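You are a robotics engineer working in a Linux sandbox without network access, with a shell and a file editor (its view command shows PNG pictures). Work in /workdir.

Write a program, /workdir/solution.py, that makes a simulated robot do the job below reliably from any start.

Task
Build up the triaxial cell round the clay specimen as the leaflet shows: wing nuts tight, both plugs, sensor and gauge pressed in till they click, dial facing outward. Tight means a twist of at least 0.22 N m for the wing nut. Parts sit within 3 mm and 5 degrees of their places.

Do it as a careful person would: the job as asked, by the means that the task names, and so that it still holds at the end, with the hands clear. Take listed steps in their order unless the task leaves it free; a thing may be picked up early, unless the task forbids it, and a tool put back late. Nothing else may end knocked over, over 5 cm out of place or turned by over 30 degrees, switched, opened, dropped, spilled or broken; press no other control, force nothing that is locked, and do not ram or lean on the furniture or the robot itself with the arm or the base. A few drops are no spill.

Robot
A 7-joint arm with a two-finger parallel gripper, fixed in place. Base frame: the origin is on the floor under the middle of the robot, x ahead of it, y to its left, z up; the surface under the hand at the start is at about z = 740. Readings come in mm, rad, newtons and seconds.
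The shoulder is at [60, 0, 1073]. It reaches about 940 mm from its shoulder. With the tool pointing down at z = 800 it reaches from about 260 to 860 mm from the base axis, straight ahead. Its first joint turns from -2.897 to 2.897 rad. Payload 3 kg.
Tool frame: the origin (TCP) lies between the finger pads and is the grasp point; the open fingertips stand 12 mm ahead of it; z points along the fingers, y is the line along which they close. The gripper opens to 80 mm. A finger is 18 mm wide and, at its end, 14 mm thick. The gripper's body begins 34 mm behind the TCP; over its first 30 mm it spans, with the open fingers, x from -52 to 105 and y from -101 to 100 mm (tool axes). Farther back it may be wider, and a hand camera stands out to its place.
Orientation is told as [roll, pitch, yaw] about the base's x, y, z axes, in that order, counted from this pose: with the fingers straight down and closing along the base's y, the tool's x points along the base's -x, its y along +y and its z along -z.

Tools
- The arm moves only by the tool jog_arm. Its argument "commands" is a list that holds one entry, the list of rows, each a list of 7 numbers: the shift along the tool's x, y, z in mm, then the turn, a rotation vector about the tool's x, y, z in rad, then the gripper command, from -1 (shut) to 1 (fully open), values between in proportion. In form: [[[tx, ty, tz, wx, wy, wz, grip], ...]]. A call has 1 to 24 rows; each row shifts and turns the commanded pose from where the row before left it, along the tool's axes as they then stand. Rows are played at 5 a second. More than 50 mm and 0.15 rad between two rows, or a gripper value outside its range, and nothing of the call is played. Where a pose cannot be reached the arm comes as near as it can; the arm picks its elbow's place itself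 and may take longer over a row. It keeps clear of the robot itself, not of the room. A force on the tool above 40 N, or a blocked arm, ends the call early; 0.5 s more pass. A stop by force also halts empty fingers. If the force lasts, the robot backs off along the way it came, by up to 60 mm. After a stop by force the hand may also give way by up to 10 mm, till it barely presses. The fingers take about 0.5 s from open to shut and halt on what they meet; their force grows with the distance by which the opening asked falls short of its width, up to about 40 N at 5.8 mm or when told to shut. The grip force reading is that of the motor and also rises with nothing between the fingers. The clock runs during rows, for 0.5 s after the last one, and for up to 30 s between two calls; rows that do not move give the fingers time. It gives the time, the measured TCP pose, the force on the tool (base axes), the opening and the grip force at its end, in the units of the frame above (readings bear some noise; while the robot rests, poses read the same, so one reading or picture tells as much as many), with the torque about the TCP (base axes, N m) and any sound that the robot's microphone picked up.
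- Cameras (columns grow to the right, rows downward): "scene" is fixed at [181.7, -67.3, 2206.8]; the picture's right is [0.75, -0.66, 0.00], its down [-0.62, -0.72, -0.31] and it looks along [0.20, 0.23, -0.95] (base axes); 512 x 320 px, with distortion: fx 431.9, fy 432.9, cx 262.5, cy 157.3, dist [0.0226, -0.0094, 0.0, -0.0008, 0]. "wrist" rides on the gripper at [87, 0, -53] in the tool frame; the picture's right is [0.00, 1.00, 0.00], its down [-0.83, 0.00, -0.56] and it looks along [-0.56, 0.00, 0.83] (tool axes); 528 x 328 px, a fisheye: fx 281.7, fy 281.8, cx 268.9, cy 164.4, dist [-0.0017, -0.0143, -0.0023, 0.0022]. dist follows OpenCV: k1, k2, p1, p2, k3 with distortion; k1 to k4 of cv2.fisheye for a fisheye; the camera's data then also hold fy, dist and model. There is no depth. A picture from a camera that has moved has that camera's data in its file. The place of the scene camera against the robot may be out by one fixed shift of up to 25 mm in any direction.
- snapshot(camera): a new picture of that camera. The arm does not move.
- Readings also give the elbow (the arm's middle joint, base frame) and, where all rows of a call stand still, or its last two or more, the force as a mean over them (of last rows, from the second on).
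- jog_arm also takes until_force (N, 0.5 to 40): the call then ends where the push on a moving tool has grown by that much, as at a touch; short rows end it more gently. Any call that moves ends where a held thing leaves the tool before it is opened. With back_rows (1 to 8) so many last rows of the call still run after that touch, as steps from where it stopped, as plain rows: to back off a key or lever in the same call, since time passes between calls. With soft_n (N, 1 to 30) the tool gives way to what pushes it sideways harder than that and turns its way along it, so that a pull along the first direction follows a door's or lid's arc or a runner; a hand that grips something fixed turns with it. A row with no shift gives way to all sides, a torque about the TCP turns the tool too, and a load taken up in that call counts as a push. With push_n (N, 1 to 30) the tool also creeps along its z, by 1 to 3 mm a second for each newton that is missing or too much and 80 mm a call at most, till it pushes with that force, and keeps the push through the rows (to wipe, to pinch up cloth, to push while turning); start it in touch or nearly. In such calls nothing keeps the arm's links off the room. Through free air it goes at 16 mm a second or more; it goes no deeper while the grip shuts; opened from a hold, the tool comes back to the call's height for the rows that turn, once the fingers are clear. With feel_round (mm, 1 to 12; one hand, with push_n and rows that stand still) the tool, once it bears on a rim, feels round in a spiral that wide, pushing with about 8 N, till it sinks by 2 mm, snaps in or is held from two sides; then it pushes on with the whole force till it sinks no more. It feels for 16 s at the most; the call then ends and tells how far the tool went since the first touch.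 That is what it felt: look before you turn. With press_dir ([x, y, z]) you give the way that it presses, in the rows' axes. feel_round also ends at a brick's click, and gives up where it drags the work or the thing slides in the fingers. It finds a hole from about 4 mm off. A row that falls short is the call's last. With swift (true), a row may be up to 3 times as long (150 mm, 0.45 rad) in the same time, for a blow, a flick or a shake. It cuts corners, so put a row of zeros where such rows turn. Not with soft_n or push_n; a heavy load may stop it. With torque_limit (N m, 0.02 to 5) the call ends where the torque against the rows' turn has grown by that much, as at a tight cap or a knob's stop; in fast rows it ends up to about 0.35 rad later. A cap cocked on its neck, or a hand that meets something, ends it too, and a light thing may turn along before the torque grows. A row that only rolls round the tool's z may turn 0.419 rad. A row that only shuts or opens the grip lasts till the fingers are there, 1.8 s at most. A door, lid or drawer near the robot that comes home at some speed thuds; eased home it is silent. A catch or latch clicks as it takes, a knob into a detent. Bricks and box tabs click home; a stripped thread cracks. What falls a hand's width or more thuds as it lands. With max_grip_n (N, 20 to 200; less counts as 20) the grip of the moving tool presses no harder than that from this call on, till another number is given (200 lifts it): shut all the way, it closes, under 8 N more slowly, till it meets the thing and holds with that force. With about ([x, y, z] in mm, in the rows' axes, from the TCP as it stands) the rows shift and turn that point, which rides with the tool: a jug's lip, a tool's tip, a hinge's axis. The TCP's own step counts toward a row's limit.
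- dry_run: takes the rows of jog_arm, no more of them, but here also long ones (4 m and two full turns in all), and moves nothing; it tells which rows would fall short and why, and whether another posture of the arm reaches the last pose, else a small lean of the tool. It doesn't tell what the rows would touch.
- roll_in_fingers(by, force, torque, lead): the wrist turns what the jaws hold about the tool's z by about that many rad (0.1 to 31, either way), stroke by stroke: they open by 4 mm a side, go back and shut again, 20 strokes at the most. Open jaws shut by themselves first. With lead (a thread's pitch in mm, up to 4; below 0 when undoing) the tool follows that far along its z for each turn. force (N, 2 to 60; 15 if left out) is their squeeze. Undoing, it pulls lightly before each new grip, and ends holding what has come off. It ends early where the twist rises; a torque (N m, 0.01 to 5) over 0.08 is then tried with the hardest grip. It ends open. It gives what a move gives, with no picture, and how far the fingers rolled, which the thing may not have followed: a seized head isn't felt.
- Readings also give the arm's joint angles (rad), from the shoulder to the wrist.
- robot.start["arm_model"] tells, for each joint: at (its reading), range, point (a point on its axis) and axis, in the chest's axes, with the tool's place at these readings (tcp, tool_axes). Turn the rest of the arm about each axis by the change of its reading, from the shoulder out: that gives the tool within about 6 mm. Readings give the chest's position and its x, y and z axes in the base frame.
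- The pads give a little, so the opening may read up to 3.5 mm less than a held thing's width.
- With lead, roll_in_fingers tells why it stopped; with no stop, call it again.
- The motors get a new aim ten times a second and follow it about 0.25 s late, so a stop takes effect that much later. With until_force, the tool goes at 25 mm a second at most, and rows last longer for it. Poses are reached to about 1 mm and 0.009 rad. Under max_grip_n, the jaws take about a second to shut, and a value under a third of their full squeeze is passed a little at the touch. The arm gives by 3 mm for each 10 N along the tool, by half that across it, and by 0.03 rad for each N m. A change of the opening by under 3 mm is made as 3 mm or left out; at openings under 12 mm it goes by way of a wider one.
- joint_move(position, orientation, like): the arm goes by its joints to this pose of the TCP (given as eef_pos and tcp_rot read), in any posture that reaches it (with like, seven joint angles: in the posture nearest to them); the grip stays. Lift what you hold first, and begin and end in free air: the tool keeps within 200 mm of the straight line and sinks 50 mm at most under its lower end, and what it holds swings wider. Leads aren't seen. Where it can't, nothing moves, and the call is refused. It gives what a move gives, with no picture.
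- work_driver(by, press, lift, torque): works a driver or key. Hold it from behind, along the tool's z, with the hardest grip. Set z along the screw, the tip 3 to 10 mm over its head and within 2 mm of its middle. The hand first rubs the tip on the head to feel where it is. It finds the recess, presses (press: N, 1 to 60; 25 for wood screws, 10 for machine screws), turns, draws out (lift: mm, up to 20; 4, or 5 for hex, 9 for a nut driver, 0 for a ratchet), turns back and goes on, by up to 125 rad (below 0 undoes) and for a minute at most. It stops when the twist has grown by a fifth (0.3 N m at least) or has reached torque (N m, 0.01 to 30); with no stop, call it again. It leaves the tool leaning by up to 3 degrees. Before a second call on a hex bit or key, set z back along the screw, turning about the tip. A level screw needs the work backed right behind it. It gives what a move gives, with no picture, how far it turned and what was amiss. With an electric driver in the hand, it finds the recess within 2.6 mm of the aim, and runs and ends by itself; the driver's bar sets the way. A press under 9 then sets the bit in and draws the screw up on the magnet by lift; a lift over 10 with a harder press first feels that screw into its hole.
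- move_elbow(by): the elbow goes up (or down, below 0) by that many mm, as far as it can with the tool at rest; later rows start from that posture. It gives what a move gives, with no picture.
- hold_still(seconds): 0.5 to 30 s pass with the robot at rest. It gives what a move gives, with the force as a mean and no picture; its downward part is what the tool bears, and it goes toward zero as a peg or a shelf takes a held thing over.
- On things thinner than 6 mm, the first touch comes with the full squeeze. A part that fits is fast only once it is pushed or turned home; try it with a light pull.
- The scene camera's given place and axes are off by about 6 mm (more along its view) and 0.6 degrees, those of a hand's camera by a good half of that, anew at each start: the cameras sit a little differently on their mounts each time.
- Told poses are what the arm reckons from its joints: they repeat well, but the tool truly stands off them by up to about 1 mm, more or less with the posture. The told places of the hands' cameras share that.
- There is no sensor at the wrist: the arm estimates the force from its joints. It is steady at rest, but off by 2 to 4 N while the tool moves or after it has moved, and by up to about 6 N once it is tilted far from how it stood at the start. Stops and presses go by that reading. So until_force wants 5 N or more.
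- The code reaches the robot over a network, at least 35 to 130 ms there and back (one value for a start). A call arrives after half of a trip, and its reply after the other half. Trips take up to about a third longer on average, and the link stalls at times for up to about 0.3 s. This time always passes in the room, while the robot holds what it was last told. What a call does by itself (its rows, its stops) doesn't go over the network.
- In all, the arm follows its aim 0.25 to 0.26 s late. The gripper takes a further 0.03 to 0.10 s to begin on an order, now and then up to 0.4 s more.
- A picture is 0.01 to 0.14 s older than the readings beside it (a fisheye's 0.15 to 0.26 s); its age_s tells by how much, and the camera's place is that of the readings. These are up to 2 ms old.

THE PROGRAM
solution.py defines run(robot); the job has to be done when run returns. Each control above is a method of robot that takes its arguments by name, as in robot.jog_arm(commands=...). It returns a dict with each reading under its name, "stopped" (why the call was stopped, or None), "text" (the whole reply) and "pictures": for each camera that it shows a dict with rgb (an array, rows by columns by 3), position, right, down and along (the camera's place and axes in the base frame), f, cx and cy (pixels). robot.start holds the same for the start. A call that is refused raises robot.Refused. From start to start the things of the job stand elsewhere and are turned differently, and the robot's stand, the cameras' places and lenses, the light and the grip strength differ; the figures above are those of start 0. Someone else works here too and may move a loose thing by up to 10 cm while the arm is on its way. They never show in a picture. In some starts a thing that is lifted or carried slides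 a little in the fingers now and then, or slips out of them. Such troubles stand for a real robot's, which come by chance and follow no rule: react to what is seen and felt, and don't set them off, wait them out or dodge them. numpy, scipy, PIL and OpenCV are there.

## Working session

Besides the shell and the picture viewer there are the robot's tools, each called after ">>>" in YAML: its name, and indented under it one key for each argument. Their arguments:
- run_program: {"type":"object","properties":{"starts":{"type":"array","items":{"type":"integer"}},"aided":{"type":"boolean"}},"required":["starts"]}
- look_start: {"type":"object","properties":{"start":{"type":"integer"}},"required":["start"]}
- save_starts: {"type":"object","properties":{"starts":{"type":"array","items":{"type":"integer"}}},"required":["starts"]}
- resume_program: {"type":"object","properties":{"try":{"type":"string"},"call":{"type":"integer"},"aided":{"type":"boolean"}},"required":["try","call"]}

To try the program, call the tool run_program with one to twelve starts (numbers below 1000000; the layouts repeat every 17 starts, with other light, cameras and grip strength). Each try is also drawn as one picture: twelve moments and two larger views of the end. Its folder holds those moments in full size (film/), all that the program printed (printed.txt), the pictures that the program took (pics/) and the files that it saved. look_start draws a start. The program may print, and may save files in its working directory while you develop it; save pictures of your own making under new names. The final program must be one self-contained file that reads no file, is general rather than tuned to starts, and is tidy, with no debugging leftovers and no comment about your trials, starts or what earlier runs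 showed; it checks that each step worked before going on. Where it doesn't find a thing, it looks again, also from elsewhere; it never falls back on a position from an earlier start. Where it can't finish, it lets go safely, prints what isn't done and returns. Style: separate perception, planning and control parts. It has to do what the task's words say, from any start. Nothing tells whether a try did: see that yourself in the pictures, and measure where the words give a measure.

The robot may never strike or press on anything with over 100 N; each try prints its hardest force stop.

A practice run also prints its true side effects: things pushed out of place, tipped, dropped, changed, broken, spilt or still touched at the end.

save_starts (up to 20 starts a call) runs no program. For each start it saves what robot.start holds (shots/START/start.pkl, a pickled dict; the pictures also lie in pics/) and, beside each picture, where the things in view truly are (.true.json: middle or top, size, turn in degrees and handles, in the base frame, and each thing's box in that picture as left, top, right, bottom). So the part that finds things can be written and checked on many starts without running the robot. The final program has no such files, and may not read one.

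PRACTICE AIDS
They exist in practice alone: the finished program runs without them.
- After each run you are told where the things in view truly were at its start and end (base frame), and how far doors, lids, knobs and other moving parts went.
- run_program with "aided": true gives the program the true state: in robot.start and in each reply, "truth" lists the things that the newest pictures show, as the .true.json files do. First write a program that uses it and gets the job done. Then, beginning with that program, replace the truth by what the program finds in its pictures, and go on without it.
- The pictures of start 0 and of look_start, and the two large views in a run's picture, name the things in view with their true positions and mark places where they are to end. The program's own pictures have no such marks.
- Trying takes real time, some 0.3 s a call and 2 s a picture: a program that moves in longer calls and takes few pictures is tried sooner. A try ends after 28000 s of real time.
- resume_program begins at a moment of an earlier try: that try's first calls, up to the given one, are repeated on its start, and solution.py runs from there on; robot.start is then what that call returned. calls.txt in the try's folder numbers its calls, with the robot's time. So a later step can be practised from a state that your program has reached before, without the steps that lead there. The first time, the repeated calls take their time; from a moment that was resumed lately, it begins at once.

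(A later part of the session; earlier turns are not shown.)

```bash
cd /workdir && wc -l src/* && cat dev/hook.py && cat src/s50_holds.py
```

```text
    13 src/s00_header.py
   338 src/s10_geometry.py
   152 src/s20_parts.py
    45 src/s25_hand.py
   144 src/s30_picture.py
   286 src/s32_fit.py
   200 src/s34_search.py
   216 src/s36_bench.py
   170 src/s40_arm.py
   124 src/s42_route.py
   133 src/s50_holds.py
   253 src/s52_plan.py
   145 src/s60_control.py
   160 src/s62_scout.py
   279 src/s64_fitter.py
   243 src/s66_job.py
  2901 total
# ---- development only: logging and checkpoints
import pickle,json,os,time,traceback
np.set_printoptions(precision=1,suppress=True,linewidth=200)
CFG={"save":True,"cap":3800,"chance":0.6,"most":{"nut":3}}
NAMES={'cell base':'base','red sealing ring':'ring','porous disc':'disc','clay specimen':'specimen','brass loading cap':'cap','steel ball':'ball','clear cell wall':'wall','blue cell head':'head','loading ram':'ram','wing nut':'nut','yellow vent plug':'vent plug','blue pressure sensor':'sensor','pressure gauge':'gauge','red blanking plug':'red plug','ball holder':'holder','ribbed parts board':'tray'}
JOINTS=open('joints.pkl','wb'); LOG=open('log.txt','w'); STATE=dict(calls=0,truth=[],pics=0,job=None)
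def log(*a): print(f"[{STATE['calls']}]",*a,file=LOG,flush=True)
class Spy:
    def __init__(s,r): s.r=r; s.start=r.start; s.Refused=r.Refused
    def __getattr__(s,n):
        def f(**k):
            STATE['calls']+=1; r=getattr(s.r,n)(**k)
            if n in('jog_arm','joint_move'): pickle.dump((STATE['calls'],n,k.get('commands',[0])[0],r['eef_pos'],r['tcp_rot'],r['joint angles'],r['stopped']),JOINTS); JOINTS.flush()
            if n=='snapshot': STATE['truth']=r.get('truth',[]); STATE['pics']+=1
            elif n!='dry_run' and not STATE.get('quiet'):
                if r['time_s']>CFG.get('cap',4200) and not STATE.get('capped'): STATE['capped']=1; raise KeyError('time cap')
                if 'leant' in r['text']: print(STATE['calls'],'LEANT',end=' ')
                extra=[l for l in r['text'].split('\n') if l and not l.startswith(('time_s','eef','tcp_','force','moment','width','gripper_f','joint','elbow','chest','mean f','mean m')) and 'stops so far' not in l]
                extra=[e.split('; the commanded pose')[0].replace('the force on the tool changed by as much as was asked','touch')[:200].replace('stopped: the twist at the wrist rose to the torque asked for','TORQUE').replace('fingers rolled: ','') for e in extra]
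                if extra and not k.get('torque_limit')==TORQUE and not (len(extra)==1 and extra[0].endswith('touch') and k.get('until_force',0)<9) or len(k)>1 and 'max_grip_n' not in k and 'until_force' not in k and ('torque_limit' not in k or CFG.get('strokes')): log('  ',n[:4],*[f'{a}={b}' for a,b in k.items() if a not in('lead','force','commands','press_dir','position','orientation','like')],np.array(r['eef_pos']),'F',r['force'],*(('M',r['moment'][2],'yaw',r['tcp_rot'][2]) if n[:4]=='roll' or 'torque_limit' in k else ()),'w',r['width'],extra)
            return r
        return f
def err(t):
    c=[x for x in STATE['truth'] if NAMES.get(x['name'])==t.kind]
    if not c: return ''
    x=min(c,key=lambda x:np.linalg.norm(x['centre']-t.middle)); return f"TB {x['centre']-t.middle} t{x['tilt']} y{x['yaw']:.0f}"
def wrap_method(cls,name,before=None,after=None):
    old=getattr(cls,name)
    def new(s,*a,**k):
        if before: before(s,*a,**k)
        try: r=old(s,*a,**k)
        except Trouble as e:
            if not hasattr(e,'said'): e.said=1; log('TROUBLE',name,e); str(e)!='forced' and print(STATE['calls'],str(e)[-24:],end='; ')
            raise
        if after: after(s,r,*a,**k)
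        return r
    setattr(cls,name,new)
tl=lambda T:round(math.degrees(math.acos(max(-1,min(1,-T[2,2])))))
def _c0(s,t,p,*a): STATE['was']=t.pose
wrap_method(Bench,'confirm',_c0,lambda s,r,t,p,*a:log('confirm',t.kind,round(r,2),'moved',t.pose[:3,3]-STATE['was'][:3,3],round(gap(t.pose,STATE['was'])[1],3),err(t)))
wrap_method(Fitter,'pick',lambda s,p,t:log('PICK',p.kind,p.middle,'cost',round(t.cost),'tilt',tl(t.start@t.hold.pose),tl(t.end@t.hold.pose),'->',t.stand.way,t.stand.host and t.stand.host.kind,'w',t.hold.width,t.hold.exact,t.start_opening),lambda s,r,p,t:log('picked',r,s.arm.width))
wrap_method(Fitter,'place'); wrap_method(Fitter,'put_back',lambda s,*a:log('PUT BACK')); wrap_method(Job,'set_aside',lambda s,p:log('ASIDE',p.kind),lambda s,r,p:log('aside',r)); wrap_method(Scout,'look_round',lambda s,p:log('LOOK ROUND',p))
wrap_method(Fitter,'lower',None,lambda s,r,*a,**k:log('L',round(r,1),(s.arm.pose-a[0])[:2,3]))
wrap_method(Scout,'seek_lost',lambda s,t:log('SEEK LOST',t[0],t[1]),lambda s,r,t:log('found',*((r.middle,round(r.merit,2),err(r)) if r else ('NOTHING',))))
wrap_method(Bench,'lose',lambda s,t,*a:log('LOSE',t.kind,t.middle))
wrap_method(Scout,'seek',lambda s,k:log('SEEK',k),lambda s,r,k:log('found',*((r.middle,r.merit,err(r)) if r else ('NOTHING',))))
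def _look(s,p):
    if CFG.get('save'): pickle.dump(dict(rgb=p.rgb,tool=p.tool,opening=p.opening,load=p.load and (p.load.kind,p.load.pose),things=[(t.kind,t.pose,t.fitted) for t in s.bench.things if t is not s.arm.load],truth=STATE['truth'],mount=s.bench.camera.mount,grey=s.bench.camera.grey),open(f"look{STATE['calls']:04d}.pkl",'wb'))
wrap_method(Scout,'look',None,_look)
_fit_load=fit_load
def fit_load(p,tk):
    n=p.load; f=_fit_load(p,tk); d=inverse(p.tool)@f.pose@inverse(n.pose)@p.tool
    log('in hand',f.kind,*(() if f is n else ('SLID',d[:3,3],round(math.degrees(turn_vector(d)[1]),1),'nominal',err(n),'fit')),err(f)); return f
def checkpoint(s,name):
    b=s.bench; idx=lambda t:None if t is None else b.things.index(t)
    d=dict(things=[{k:v for k,v in vars(t).items() if k not in('shape','views')} for t in b.things],foot=[(t.kind,t.pose) for t in b.footprint],cam=vars(b.camera),seats=[idx(x.part) for x in s.seats],aim=s.arm.aim,opening=s.arm.opening,kin=vars(s.kinematics),last=b.traces,tight=s.tight)
    pickle.dump(d,open(f"cp{STATE['calls']}.pkl",'wb')); log('CHECKPOINT',name,'t',s.arm.reading['time_s'],'cpu',round(time.process_time()))
wrap_method(Scout,'survey',None,lambda s,r:(log('survey missing',s.bench.missing(),' '.join(f'{t.kind[:4]}{t.merit:.2f}' for t in s.bench.things)),checkpoint(s,'survey')))
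wrap_method(Job,'fit',None,lambda s,r,seat:checkpoint(s,seat.name))
wrap_method(Fitter,'tighten_nut',None,lambda s,r,n:log('TIGHT',round(r,2)))
wrap_method(Fitter,'run_down',None,lambda s,r,n:log('RUN DOWN',r,round(n.pose[2,3]-s.bench.one('head').pose[2,3]-HEAD_TOP,2)))
wrap_method(Fitter,'push_round',None,lambda s,r,a,p,t:p<0.1 and s.arm.reading['stopped'] and log('L',round(r,2),'T' if s.arm.twisted else 'x',s.arm.reading['moment'][2]))
wrap_method(Fitter,'caught',None,lambda s,r:log('caught',r))
wrap_method(Job,'sits',None,lambda s,r,seat,p,sl:log('SITS',r,(p.pose-seat.pose(s.bench))[:3,3]))
wrap_method(Job,'tighten',None,lambda s,r:checkpoint(s,'tight'))
wrap_method(Scout,'lift_elbow',lambda s,sp:STATE.update(q=s.arm.joints),lambda s,r,sp:np.abs(STATE['q']-s.arm.joints).max()>0.05 and log('ELBOW',STATE['q'][2],s.arm.joints[2]))
wrap_method(Scout,'ease',lambda s,*a:(log('EASE',s.arm.load and s.arm.load.kind),print('E',end=' ')))
NUM=int(os.getcwd().split('start')[-1]) if 'start' in os.getcwd().split('/')[-1] else 0
DROPS=1000<=NUM<2000; RNG=np.random.default_rng(NUM); DROPPED={}
def _arm_drop(s,p,t):
    STATE['drop']=None
    if DROPS and DROPPED.get(p.kind,0)<CFG.get('most',{}).get(p.kind,1) and RNG.random()<CFG.get('chance',0.6):
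        way=np.linalg.norm((t.end-t.start)[:2,3])+100+max(0,t.end[2,3]-800); STATE['drop']=RNG.uniform(30,way)
wrap_method(Fitter,'pick',_arm_drop)
_jog=Arm.jog
def jog(s,steps,**k):
    if s.load and STATE.get('drop') is not None and not k:
        d=np.cumsum([np.linalg.norm(x[:3,3]) for x in steps])
        if d[-1]>STATE['drop']:
            i=int(np.searchsorted(d,STATE['drop'])); STATE['drop']=None; kind=s.load.kind; DROPPED[kind]=DROPPED.get(kind,0)+1
            rows=s.rows(steps[:i+1]); s.opening=float(np.clip(s.width+(-14 if kind in HELD_FROM_INSIDE else 12),0,80)); rows+=s.rows(steps[i+1:i+3]+[LEVEL]*3)
            if len(rows)>24: s.call('jog_arm',commands=[rows[:-24][:24]])
            s.call('jog_arm',commands=[rows[-24:]]); s.aim=s.pose; log('FORCED DROP',kind,s.pose[:3,3]); print('D',kind,end=' ')
            raise Slipped('forced')
        STATE['drop']-=d[-1]
    return _jog(s,steps,**k)
Arm.jog=jog
def drop_job(job):
    if not job.bench.things: job.survey()
    job.run_down=lambda nut:job.sight_nut(nut) or job.rise() or True
    skip=()
    for seat in job.seats:
        if seat.part or seat.kind in skip: continue
        if seat.kind in('wall','head'): job.clear_the_way()
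        try: job.fit(seat)
        except Trouble as e:
            print('FAILED',seat.name,end='; '); log('FAILED',seat.name,e); job.withdraw()
            skip+=('disc','specimen','cap','ball','ram') if seat.kind in('disc','specimen','cap','ball') else ('head','nut','vent plug','ram') if seat.kind in('wall','head') else ()
wrap_method(Bench,'adopt',None,lambda s,r,k,p,c:log('adopt',k,c,r and (r.middle,round(r.merit,2),r.pose[2,:3].round(2).tolist(),err(r)),err(Thing(k,frame(c)@frame(-SHAPES[k].middle))) if not r else ''))
def restore(robot,path):
    d=pickle.load(open(path,'rb')); st=pickle.load(open('/workdir/shots/0/start.pkl','rb'))
    real=robot.start; robot.start=st; job=Job(robot); robot.start=real
    job.arm.reading=robot.hold_still(seconds=0.5); job.arm.aim,job.arm.opening=d['aim'],d['opening']
    b=job.bench; vars(b.camera).update(d['cam']); vars(job.kinematics).update(d['kin']); b.traces=d['last']; job.tight=d['tight']
    for x in d['things']: t=Thing(x['kind'],x['pose']); vars(t).update(x); b.things.append(t)
    b.footprint=[Thing(*x) for x in d['foot']]
    for seat,k in zip(job.seats,d['seats']): seat.part=None if k is None else b.things[k]
    STATE['calls']=int(os.path.basename(path)[2:-4])+1
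    return job
def nut_classes(part):
    C={}; level=inverse(part.pose)@levelled(part) if part.leaning else LEVEL
    for d in (0,15,30):
        C[f'ax{d}']=[h for s in(1,-1) for t in np.radians((-30,-15,0,15,30)) for h in pinches('nut',shift(y=-over_the_bench('nut',t))@shift(z=18)@turn_y(math.pi/2+s*math.radians(d))@shift(11),math.pi/2+t,14.0,False,0.0)]
    C['ax0b']=C['ax0']
    for name,w,ab in (('t15',(46,),15),('t30',(44,43),30),('w45',(15,),45),('w30',(14,),30),('d45',(38,),45)):
        C[name]=[h for h in makeshift_holds('nut') if h.width in w and abs(abs(math.degrees(math.asin(h.pose[2,1])))-ab)<2 and abs(h.pose[1,2])>0.8 and h.cost<(11.5 if name=='t30' else 8.5)]
    return {k:spun(v+spun(v,turn_z(math.pi)),level,False) for k,v in C.items()}
def drag_job(job):
    job.survey(); b=job.bench; CFG['save']=False; CFG['cap']=2700
    for trial in range(400):
        try:
            nuts=[t for t in b.all('nut') if job.kinematics.radius(t.middle)<740]; nuts=sorted(nuts,key=lambda t:job.planner(t).access())[:2]
            p=nuts[RNG.integers(len(nuts))]
            odd=[t for t in nuts if abs(t.pose[2,2])>0.9]
            if odd or trial%7==3:
                p=odd[0] if odd else b.loose(['nut','nut','nut','red plug','sensor','gauge','vent plug'][RNG.integers(7)]); a0=job.planner(p).access(); st=job.planner(p).shove(); was=p.pose
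                if not st: log('RES shove none',p.kind); continue
                job.shove(*st); job.find_again(p); q=b.things[-1]; log('RES shove',p.kind,(st[1]-st[0])[:2,3],(q.middle-apply(was,p.shape.middle))[:2],'turn',round(gap(respun(q,was),was)[1],2),'access',round(a0,1),round(job.planner(q).access(),1)); continue
            names=list(nut_classes(p)); name=names[RNG.integers(len(names))]; force=(20.0,200.0)[RNG.integers(2)]; GENTLE['nut']=force
            for again in range(3):
                pl=job.planner(p); pl.holds=nut_classes(p)[name]; pl.rate([pl.start]); c=pl.start.costs+RNG.random(len(pl.holds))*1.5; k=c.argmin()
                if not np.isfinite(c[k]): break
                tr=Transfer(pl.holds[k],pl.start.ends[k],Stand(p.pose,[LEVEL],'lay'),pl.start.ends[k],0); was=p.middle; res='ok'; w=0
                try:
                    if not job.pick(p,tr): continue
                    w=job.arm.width; home=job.arm.aim; job.arm.move(shift(40,0,20)@home,home); job.put_back(tr.start_opening)
                except Trouble as e:
                    res=str(e)[-22:]; job.arm.load=None; job.find_again(p)
                log('RES',name,int(force),'tilt',tl(tr.start@tr.hold.pose),'roll',round(math.degrees(math.asin(p.pose[2,0]))),'tip',round(math.degrees(math.asin(p.pose[2,2]))),'w',w,res); break
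        except (Trouble,ValueError,AttributeError) as e: log('RES err',repr(e)); job.withdraw()
wrap_method(Job,'withdraw',lambda s:log('WITHDRAW')); wrap_method(Fitter,'shove',lambda s,a,b:log('SHOVE',a[:3,3],(b-a)[:2,3]))
wrap_method(Job,'work_loose',lambda s,p:(log('WORK LOOSE',p.kind,p.middle),print('W',p.kind,end=' ')))
def run(robot):
    robot=Spy(robot)
    job=restore(robot,'/workdir/runs/'+CFG['resume']) if CFG.get('resume') else Job(robot)
    if CFG.get('resume'):
        job.survey=lambda:None; _fit=job.fit; job.fit=lambda seat:seat.part or _fit(seat); _t=job.tighten; job.tighten=lambda:job.tight or _t()
    try: experiment(job) if 'experiment' in globals() else drop_job(job) if DROPS else drag_job(job) if 2000<=NUM<3000 else job.build()
    except Exception as e: print(repr(e) if isinstance(e,Trouble) or STATE.get('capped') else traceback.format_exc()[-500:])
    job.withdraw(); print('undone',job.undone()[:1],end=' ')
    print('calls',STATE['calls'],'pics',STATE['pics'],'cpu',round(time.process_time()),'mb',__import__('resource').getrusage(0).ru_maxrss//1024,'t',job.arm.reading['time_s'])
# ============================================================================
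# Planning, 3: ways to hold each part
# ============================================================================

CLOSING_ALONG_X = turn_z(math.pi / 2) @ FINGERS_DOWN
TIP_ROOM, HUB_TIPS, HUB_TOP = 1.0, 4.0, 12.0

# For each part: the opening on it, the height of the fingertips over its foot, and the height of its axis when it lies.
GRIPS = {"ring": (64.3, 1.2, None), "disc": (38.0, 1.0, None), "specimen": (38.0, 52.0, 19.0), "cap": (38.0, 2.8, 19.0),
         "ball": (14.0, -5.6, None), "wall": (66.3, 129.8, None), "head": (32.0, 20.8, None), "nut": (45.6, 3.0, 9.5),
         "ram": (22.0, 56.0, 11.0), "vent plug": (16.0, 9.5, 8.0), "red plug": (20.0, 15.0, 10.0),
         "sensor": (22.0, 34.0, 11.0), "gauge": (50.0, 40.0, 11.0)}
HELD_FROM_INSIDE = {"ring": 70.0, "wall": 80.0}
GENTLE = {"specimen": 20.0, "ball": 20.0}


class Hold:
    """The tool's pose in a part's frame, and the opening that the fingers have on the part.

    Only an exact hold fixes the part well enough to put it into something.
    """

    def __init__(self, kind, pose, width, exact, cost):
        self.kind, self.pose, self.width, self.exact, self.cost = kind, pose, width, exact, cost

    def slack(self, spare):
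        """The opening that leaves so much room to the part."""
        return self.width - 1.4 * spare if self.kind in HELD_FROM_INSIDE else min(80.0, self.width + spare)

    def takes(self, width):
        """Whether this reading of the opening fits the hold. The pads give a little."""
        return -4 < width - self.width < 2 if self.exact else max(4, self.width - 9) < width < self.width + 4

    def clears(self, shape):
        fingers = shape.distance(apply(self.pose, finger_points(self.slack(6))))
        return fingers.min() > 1 and shape.distance(apply(self.pose, HAND_POINTS)).min() > 3


def tip_drop(lean):
    """How far the lowest corner of a fingertip lies under the TCP."""
    return TIP_AHEAD * abs(math.cos(lean)) + 8.8 * abs(math.sin(lean))


def pinches(kind, centre, lean, width, exact=True, cost=0.0):
    """A pinch along the x of the centre's frame, leaning from its z toward its -y, with the camera on either side."""
    return [Hold(kind, centre @ turn_x(lean) @ CLOSING_ALONG_X @ turn_z(flip), width, exact, cost) for flip in (0, math.pi)]


def standing_holds(kind):
    width, tips, _ = GRIPS[kind]
    holds = []
    for lean in np.radians((0, 8, 16, 24, 32, 40, 50)[:4 if kind in HELD_FROM_INSIDE else 7]):
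        cost = 6 * lean ** 2
        if kind == "nut":
            holds += pinches(kind, shift(z=HUB_TIPS + tip_drop(lean)) @ turn_z(math.pi / 2), lean, 19.0, lean == 0, cost)
        else:
            holds += pinches(kind, shift(z=tips + tip_drop(lean)), lean, width, cost=cost)
    return holds


def over_the_bench(kind, tilt):
    """How far the TCP stays over the axis of a lying part, for the fingertips to clear the bench."""
    return max(0.0, tip_drop(tilt) + TIP_ROOM - GRIPS[kind][2])


def lying_holds(kind, rises=(0.0,)):
    """Holds across a part that lies with its -y upward."""
    width, tips, _ = GRIPS[kind]
    holds = []
    for tilt, rise in itertools.product(np.radians((-50, -40, -30, -15, 0, 15, 30, 40, 50)), rises):
        lean, cost = math.pi / 2 + tilt, 1.0 + 2.5 * rise + abs(tilt)
        above = shift(y=-over_the_bench(kind, tilt) - rise)
        if kind == "gauge":
            for about in np.radians(range(-90, 90, 30)):
                holds += pinches(kind, above @ DIAL @ turn_y(about), lean, width, cost=cost + 3 * abs(about))
        elif kind == "nut":
            holds += pinches(kind, above @ shift(z=18), lean, width, False, cost)
            holds += pinches(kind, above @ shift(z=7) @ turn_y(math.pi / 2), lean, 14.0, False, cost + 2)
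        else:
            holds += pinches(kind, above @ shift(z=tips + tip_drop(lean)), lean, width, cost=cost)
    return holds


@functools.cache
def makeshift_holds(kind):
    """Rough holds from all sides of a lying part, for want of room: wherever the pads would bear against each other."""
    shape, holds = SHAPES[kind], []
    skin = cloud(shape.hull, 1.0)
    for about, tilt in itertools.product(np.radians(range(0, 180, 15)), np.radians(range(-45, 46, 15))):
        for side in np.arange(-5, 6) * max(4.0, shape.size / 6):
            centre = shift(0, -over_the_bench(kind, tilt), shape.middle[2]) @ turn_y(about) @ shift(z=side)
            points = apply(inverse(centre @ turn_x(math.pi / 2 + tilt) @ CLOSING_ALONG_X), skin)
            narrow, met, wide = (points[(np.abs(points[:, 0]) < 9 + more) & (points[:, 2] < TIP_AHEAD + more)] for more in (-2, 0, 2))
            if len(narrow) < 50:
                continue
            low, high = met[:, 1].min(), met[:, 1].max()
            left, right = met[met[:, 1] < low + 0.3, ::2], met[met[:, 1] > high - 0.3, ::2]
            skew = np.linalg.norm(left[:, None] - right, axis=2).min() / (high - low)
            steep = np.ptp(wide[:, 1]) - np.ptp(narrow[:, 1])
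            if skew < 0.4 and steep < 3.2 and 6 < high - low < 72:
                cost = 4 + 15 * skew + 2 * steep + abs(tilt) + 0.1 * abs(side)
                holds += pinches(kind, centre @ shift(-(low + high) / 2), math.pi / 2 + tilt, round(high - low), False, cost)
    return holds


def spun(holds, change, exact=True):
    return [Hold(hold.kind, change @ hold.pose, hold.width, hold.exact and exact, hold.cost) for hold in holds]


def levelled(part):
    """The pose that a lying part would have if it did not lean on anything, turned about where it is pinched."""
    up = part.pose[:3, 1] * np.sign(part.pose[2, 1])
    pivot = frame((part.pose @ (DIAL if part.kind == "gauge" else shift(z=17.5)))[:3, 3])
    pose = pivot @ turn(unit(np.cross(up, UP)) * angle_between(up, UP)) @ inverse(pivot) @ part.pose
    floor = part.bottom if part.bottom > TABLE_Z + 4 else TABLE_Z
    return raised(pose, floor + GRIPS[part.kind][2] - pose[2, 3])


def holds_for(part):
    """The usual holds for the part and the makeshift ones, as far as only the fingers' pads meet it."""
    kind, usual, makeshift = part.kind, standing_holds(part.kind), []
    if GRIPS[kind][2]:
        usual += lying_holds(kind, (0.0, 2.5, 5.0) if part.leaning and kind == "gauge" else (0.0,))
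        makeshift += [] if part.upright else makeshift_holds(kind)
    if kind in ("nut", "gauge"):
        usual, makeshift = usual + spun(usual, turn_z(math.pi)), makeshift + spun(makeshift, turn_z(math.pi))
        if part.leaning:
            level = inverse(part.pose) @ levelled(part)
            usual += spun(lying_holds(kind), level, False) + spun(lying_holds(kind), level @ turn_z(math.pi), False)
            makeshift = spun(makeshift, level)
    if kind == "head":
        usual = [hold for angle in np.radians(range(0, 360, 15)) for hold in spun(usual, turn_z(angle))]
    return [hold for hold in usual if hold.clears(part.shape)], makeshift
```

```bash
cd /workdir && cat src/s64_fitter.py
```

```text
# ============================================================================
# Control, 3: taking a part and putting it somewhere
# ============================================================================

PITCH, PLAY, TORQUE = 1.25, 0.8, 0.45
ROUND_THE_HUB, OFF_THE_WINGS, PAST_THE_WINGS = 24.0, 34.0, 58.0
LASH, RUN_UP, STANDS_FAST = 0.79, 0.2, 0.05
PROBES = np.vstack([np.zeros(3), circle(6), 1.9 * circle(12)])


class Fitter(Scout):
    """Carries out transfers. Each end of one is looked at first, and each step is checked by feel."""

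    def rise(self):
        """Goes straight up to the travelling height."""
        self.arm.follow([raised(self.arm.aim, self.space().cruise_lack([self.arm.aim], self.carried())[0])], pace=20)

    def lower(self, tool, beyond=0.0, force=5.0):
        """Goes straight down to the pose, or a little beyond it, till something is met. Gives the height that is left."""
        left = self.arm.aim[2, 3] - tool[2, 3]
        if left < 25 or not self.arm.feel(raised(tool, 14), 8.0, 5.0):
            self.arm.feel(raised(tool, -beyond), force, 2.0)
        return self.arm.pose[2, 3] - tool[2, 3]

    def come_down(self, tool, beyond=0.0, force=5.0):
        """Lowers the hand. A touch that comes too early is put to the test again, for the force reading can mislead."""
        left = self.lower(tool, beyond, force)
        return self.lower(tool, beyond, force) if left > 2.5 else left

    def line_up(self, tool, height):
        """Stands the hand so high over the pose. It comes there from above, so that small corrections are not lost."""
        if self.arm.aim[2, 3] - tool[2, 3] < height + 4:
            self.arm.move(raised(self.arm.aim, tool[2, 3] + height + 4 - self.arm.aim[2, 3]))
        self.arm.move(raised(tool, self.arm.aim[2, 3] - tool[2, 3] - 2), raised(tool, height), pace=25)

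    def clear_height(self, tool, least):
        """How high over the pose the hand and its load are clear of everything near them."""
        return max(least, self.space().lack([tool], np.vstack([HAND_POINTS, self.carried()]), 7)[0] + 8)

    def pat(self, tool, opening, force=5.0):
        """Touches down on the pose with empty fingers. Gives how much higher than thought the touch is."""
        self.hover(tool)
        self.arm.set_fingers(opening)
        self.line_up(tool, self.clear_height(tool, 18))
        height = self.come_down(tool, 5 + force / 2.5, force)
        self.rise()
        return height

    def feel_height(self, point, force=5.0):
        return self.pat(easiest(self.space(), touching(point), 0), 0, force)

    def shove(self, start, end):
        """Sets the shut fingers down at the start, and pushes whatever lies before them to the end."""
        self.hover(start)
        self.arm.set_fingers(0)
        self.line_up(start, self.clear_height(start, 18))
        if self.come_down(start) < 2.5:
            self.arm.feel(end, 10.0, 4.0)
            self.arm.follow([between(self.arm.aim, start, 0.1)])

    def sight(self, part, hold, expected):
        """Stands the hand over the part, if close looks show it where it is expected. Tells whether they do."""
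        planned = expected @ hold.pose
        self.arm.set_fingers(80)
        self.hover(planned)
        for nearer in (0, 4):
            picture = self.look()
            if not nearer and Outline(picture, part).share < 0.3:
                picture = [picture, *self.look_at([part.middle])][-1]
                self.hover(planned)
            if not self.bench.watch(part, picture):
                raise Missing(f"the {part.kind} is not where it was")
            part.pose = respun(part, expected)
            tool = part.pose @ hold.pose
            distance, angle = gap(planned, tool)
            if distance > 4 or angle > 0.12:
                return False
            self.line_up(tool, self.clear_height(tool, 30) - nearer)
        part.views = []
        return True

    def reach_round(self, part, hold, opening):
        self.arm.set_fingers(opening)
        if self.come_down(part.pose @ hold.pose) > 2.5:
            raise Trouble(f"something is in the way of the fingers at the {part.kind}")
        if self.arm.reading["stopped"]:
            self.arm.follow([raised(self.arm.aim, 1.2)])

    def pick(self, part, transfer):
        """Takes the part and lifts it. Tells whether it was there to be taken."""
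        arm, hold = self.arm, transfer.hold
        if not self.sight(part, hold, transfer.start):
            return False
        self.reach_round(part, hold, transfer.start_opening)
        if not hold.takes(arm.set_fingers(HELD_FROM_INSIDE.get(part.kind, 0.0), GENTLE.get(part.kind, 200.0))):
            arm.set_fingers(transfer.start_opening)
            raise Missing(f"the fingers did not get the {part.kind}")
        self.arm.load, self.grasp = part, centred(inverse(part.pose) @ arm.pose, hold.pose)
        self.rise()
        return True

    def look_at_load(self):
        """Takes a picture, and corrects the grasp where the part has moved between the pads."""
        picture = self.look()
        if not 4 < self.arm.width < 68:
            raise Slipped("the part slipped out of the fingers")
        self.grasp = inverse(fit_load(picture, self.arm.load.pose @ self.grasp).pose) @ picture.tool
        return picture

    def place(self, stand, pose, opening):
        """Brings the held part to a stand, in this pose, and lets go of it there."""
        part, change, pictures = self.arm.load, LEVEL, []
        self.hover(pose @ self.grasp)
        hosts = self.bench.marks(stand.host) if stand.host else []
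        for nearer, marks in ((0, hosts), (4, hosts[:1])):
            pictures.append(self.look_at_load())
            if mark := self.bench.best_shown(marks, pictures[-1]):
                before = stand.host.pose
                if not self.bench.confirm(mark, pictures):
                    raise Trouble(f"the {mark.kind} is not where it was")
                change = stand.host.pose @ inverse(before) @ change
            tool = change @ pose @ self.grasp
            self.line_up(tool, self.clear_height(tool, 20) - nearer)
        with contextlib.suppress(Slipped):
            getattr(self, "put_" + stand.way)(tool)
        part.pose = change @ (pose if stand.way == "screw" else respun(Thing(part.kind, stand.pose), pose))
        part.racked, part.shunned = stand.host is not None and stand.host.kind == "rack", []
        self.let_go(opening)

    def put_back(self, opening):
        """Returns the held part to where it was taken from, or else lays it on a free place, where it may topple."""
        part = self.arm.load
        shunned, rack = part.shunned, self.bench.one("rack") if part.racked else None
        try:
            self.rise()
            self.place(Stand(part.pose, [LEVEL], "slide" if rack else "lay", rack), part.pose, opening)
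        except Slipped:
            raise
        except Trouble:
            spots = Planner(self.space(), self.bench, part).free_spots(1)
            if not spots:
                raise
            pose = frame(spots[0][0] - np.r_[part.middle[:2], part.bottom]) @ part.pose
            self.rise()
            self.place(Stand(pose, [LEVEL], "lay"), pose, opening)
        part.shunned = shunned

    def let_go(self, opening):
        inside = self.arm.load.kind in HELD_FROM_INSIDE
        self.arm.load = None
        self.arm.set_fingers(opening if inside else max(opening, self.arm.width + 5))
        self.rise()

    def put_lay(self, tool):
        self.lower(tool, 5)

    def put_set(self, tool):
        if not -3.5 < self.come_down(tool, 5) < 6:
            raise Trouble(f"the {self.arm.load.kind} does not come to rest at its height")
        if self.arm.load.kind == "ring":
            self.arm.follow([raised(self.arm.aim, 1.2)])

    def put_drop(self, tool):
        if self.come_down(tool) > 3:
            raise Trouble(f"something is in the way of the {self.arm.load.kind}")

    def probe(self, tool, rim, step, force):
        """Touches down on the pose, and then round it, till the part sinks under the rim, but no deeper than it may."""
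        left = 0.0
        for offset in step * PROBES:
            trial = shift(*offset) @ tool
            if offset.any():
                self.line_up(trial, left + 1.5)
            left = self.lower(trial, 6, force)
            if left < -4.5:
                break
            if left < rim or self.arm.load.kind == "nut" and self.caught():
                return
        raise Trouble(f"the {self.arm.load.kind} does not go in")

    def caught(self):
        """Whether the held part resists a light pull."""
        return self.arm.feel(raised(self.arm.aim, 5), 7.0, 2.0)

    def put_slide(self, tool):
        """Lowers the part into or over its host."""
        kind = self.arm.load.kind
        self.probe(tool, 5.0 if kind in RACKED else 3.5, 1.3, 6.0 if kind in RACKED else 12.0)

    def put_press(self, tool):
        """Finds the socket, and pushes harder and harder till the part is heard to go home."""
        self.arm.heard = ""
        self.probe(tool, 0.5 * RACKED[self.arm.load.kind][1] + 1, 1.0, 10.0)
        for force in (16.0, 26.0, 34.0):
            if not self.arm.clicked:
                met = self.arm.feel(raised(self.arm.aim, tool[2, 3] - self.arm.aim[2, 3] - 14), force, 1.5)
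                if not (met or self.arm.clicked or self.arm.reading["force"][2] > 10):
                    raise Trouble(f"the {self.arm.load.kind} is not in its socket")

    def put_screw(self, tool):
        """Feels the height of the rod's end beside the nut's bore, and then finds where the thread takes the nut."""
        beside = tool @ shift(y=6)
        self.line_up(beside, 6)
        rim = self.lower(beside, 5)
        self.line_up(tool, rim + 1.5)
        self.probe(tool, rim - 1.0, 1.3, 5.0)

    def sight_nut(self, nut):
        """Stands the hand over a nut on its rod, square to its wings."""
        for _ in range(5):
            if self.sight(nut, *Planner(self.space(nut), self.bench, nut).upright_hold()):
                return
        raise Trouble("the fingers cannot get at a nut")

    def at_level(self, height):
        """The tool's present pose, but with the fingertips at this height."""
        return raised(self.arm.aim, height + TIP_AHEAD - self.arm.aim[2, 3])

    @contextlib.contextmanager
    def round_the_hub(self, nut):
        """From over a nut, the fingers go down beside its hub and up to its wings. In the end they stand square again."""
        self.arm.set_fingers(ROUND_THE_HUB)
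        if self.come_down(self.at_level(self.bench.one("head").pose[2, 3] + HEAD_TOP + 4)) > 2.5:
            raise Trouble("the fingers do not get round a nut")
        self.arm.roll(LASH - RUN_UP, ROUND_THE_HUB, torque_limit=1.5 * TORQUE)
        yield
        self.arm.roll(-LASH, OFF_THE_WINGS)
        nut.pose = frame(nut.pose[:3, 3]) @ turn_z(heading(self.arm.pose[:3, 0]))

    def push_round(self, angle, pace, torque):
        """One stroke on a nut's wings, by this angle at most, or till it takes this torque. Gives how far it went."""
        end = self.kinematics.high[6] - 1.0
        if self.arm.joints[6] > end - min(angle, 1.0):
            self.arm.roll(-math.pi - RUN_UP, PAST_THE_WINGS)
        else:
            self.arm.roll(-RUN_UP, OFF_THE_WINGS)
        stroke = min(angle + RUN_UP, end - self.arm.joints[6])
        return self.arm.roll(stroke, ROUND_THE_HUB, pace, torque_limit=torque) - RUN_UP

    def run_down(self, nut):
        """Runs a nut down till it is nearly home, which the fingers feel on its hub. Tells whether it is."""
        self.sight_nut(nut)
        for _ in range(5):
            self.arm.set_fingers(12)
            nut.pose = raised(nut.pose, self.lower(self.at_level(nut.pose[2, 3] + HUB_TOP), 10))
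            self.arm.follow([raised(self.arm.aim, 2.0)])
            play = nut.pose[2, 3] - self.bench.one("head").pose[2, 3] - HEAD_TOP
            if play < -1.5:
                raise Missing("the fingers feel no nut on the rod")
            if not PLAY + 0.5 < play < 10.5:
                break
            with self.round_the_hub(nut):
                left = 2 * math.pi * (play - PLAY) / PITCH
                while left > 0.01:
                    left -= self.push_round(left, 0.41, 1.5 * TORQUE)
                    if self.arm.reading["stopped"]:
                        break
            self.arm.move(self.at_level(nut.pose[2, 3] + HUB_TOP + 3))
        self.rise()
        return play <= PLAY + 0.5

    def tighten_nut(self, nut):
        """Turns a nut on slowly, till it has twice withstood the torque without giving. Gives how far it went."""
        self.sight_nut(nut)
        strokes, stands = [], 0
        with self.round_the_hub(nut):
            while stands < 2 and len(strokes) < 45:
                strokes.append(self.push_round(0.6, 0.035, TORQUE))
                stands = stands + self.arm.twisted if strokes[-1] < STANDS_FAST else 0
        self.rise()
        if stands < 2:
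            raise Trouble("a nut does not get tight")
        return sum(strokes)


def centred(measured, meant):
    """The grasp as measured, but for what the closing fingers set right: they draw the part to their middle."""
    error = inverse(meant) @ measured
    return meant @ frame(error[:3, 3] * (1, 0, 1)) @ turn(turn_vector(error) * (0, 1, 0))
```

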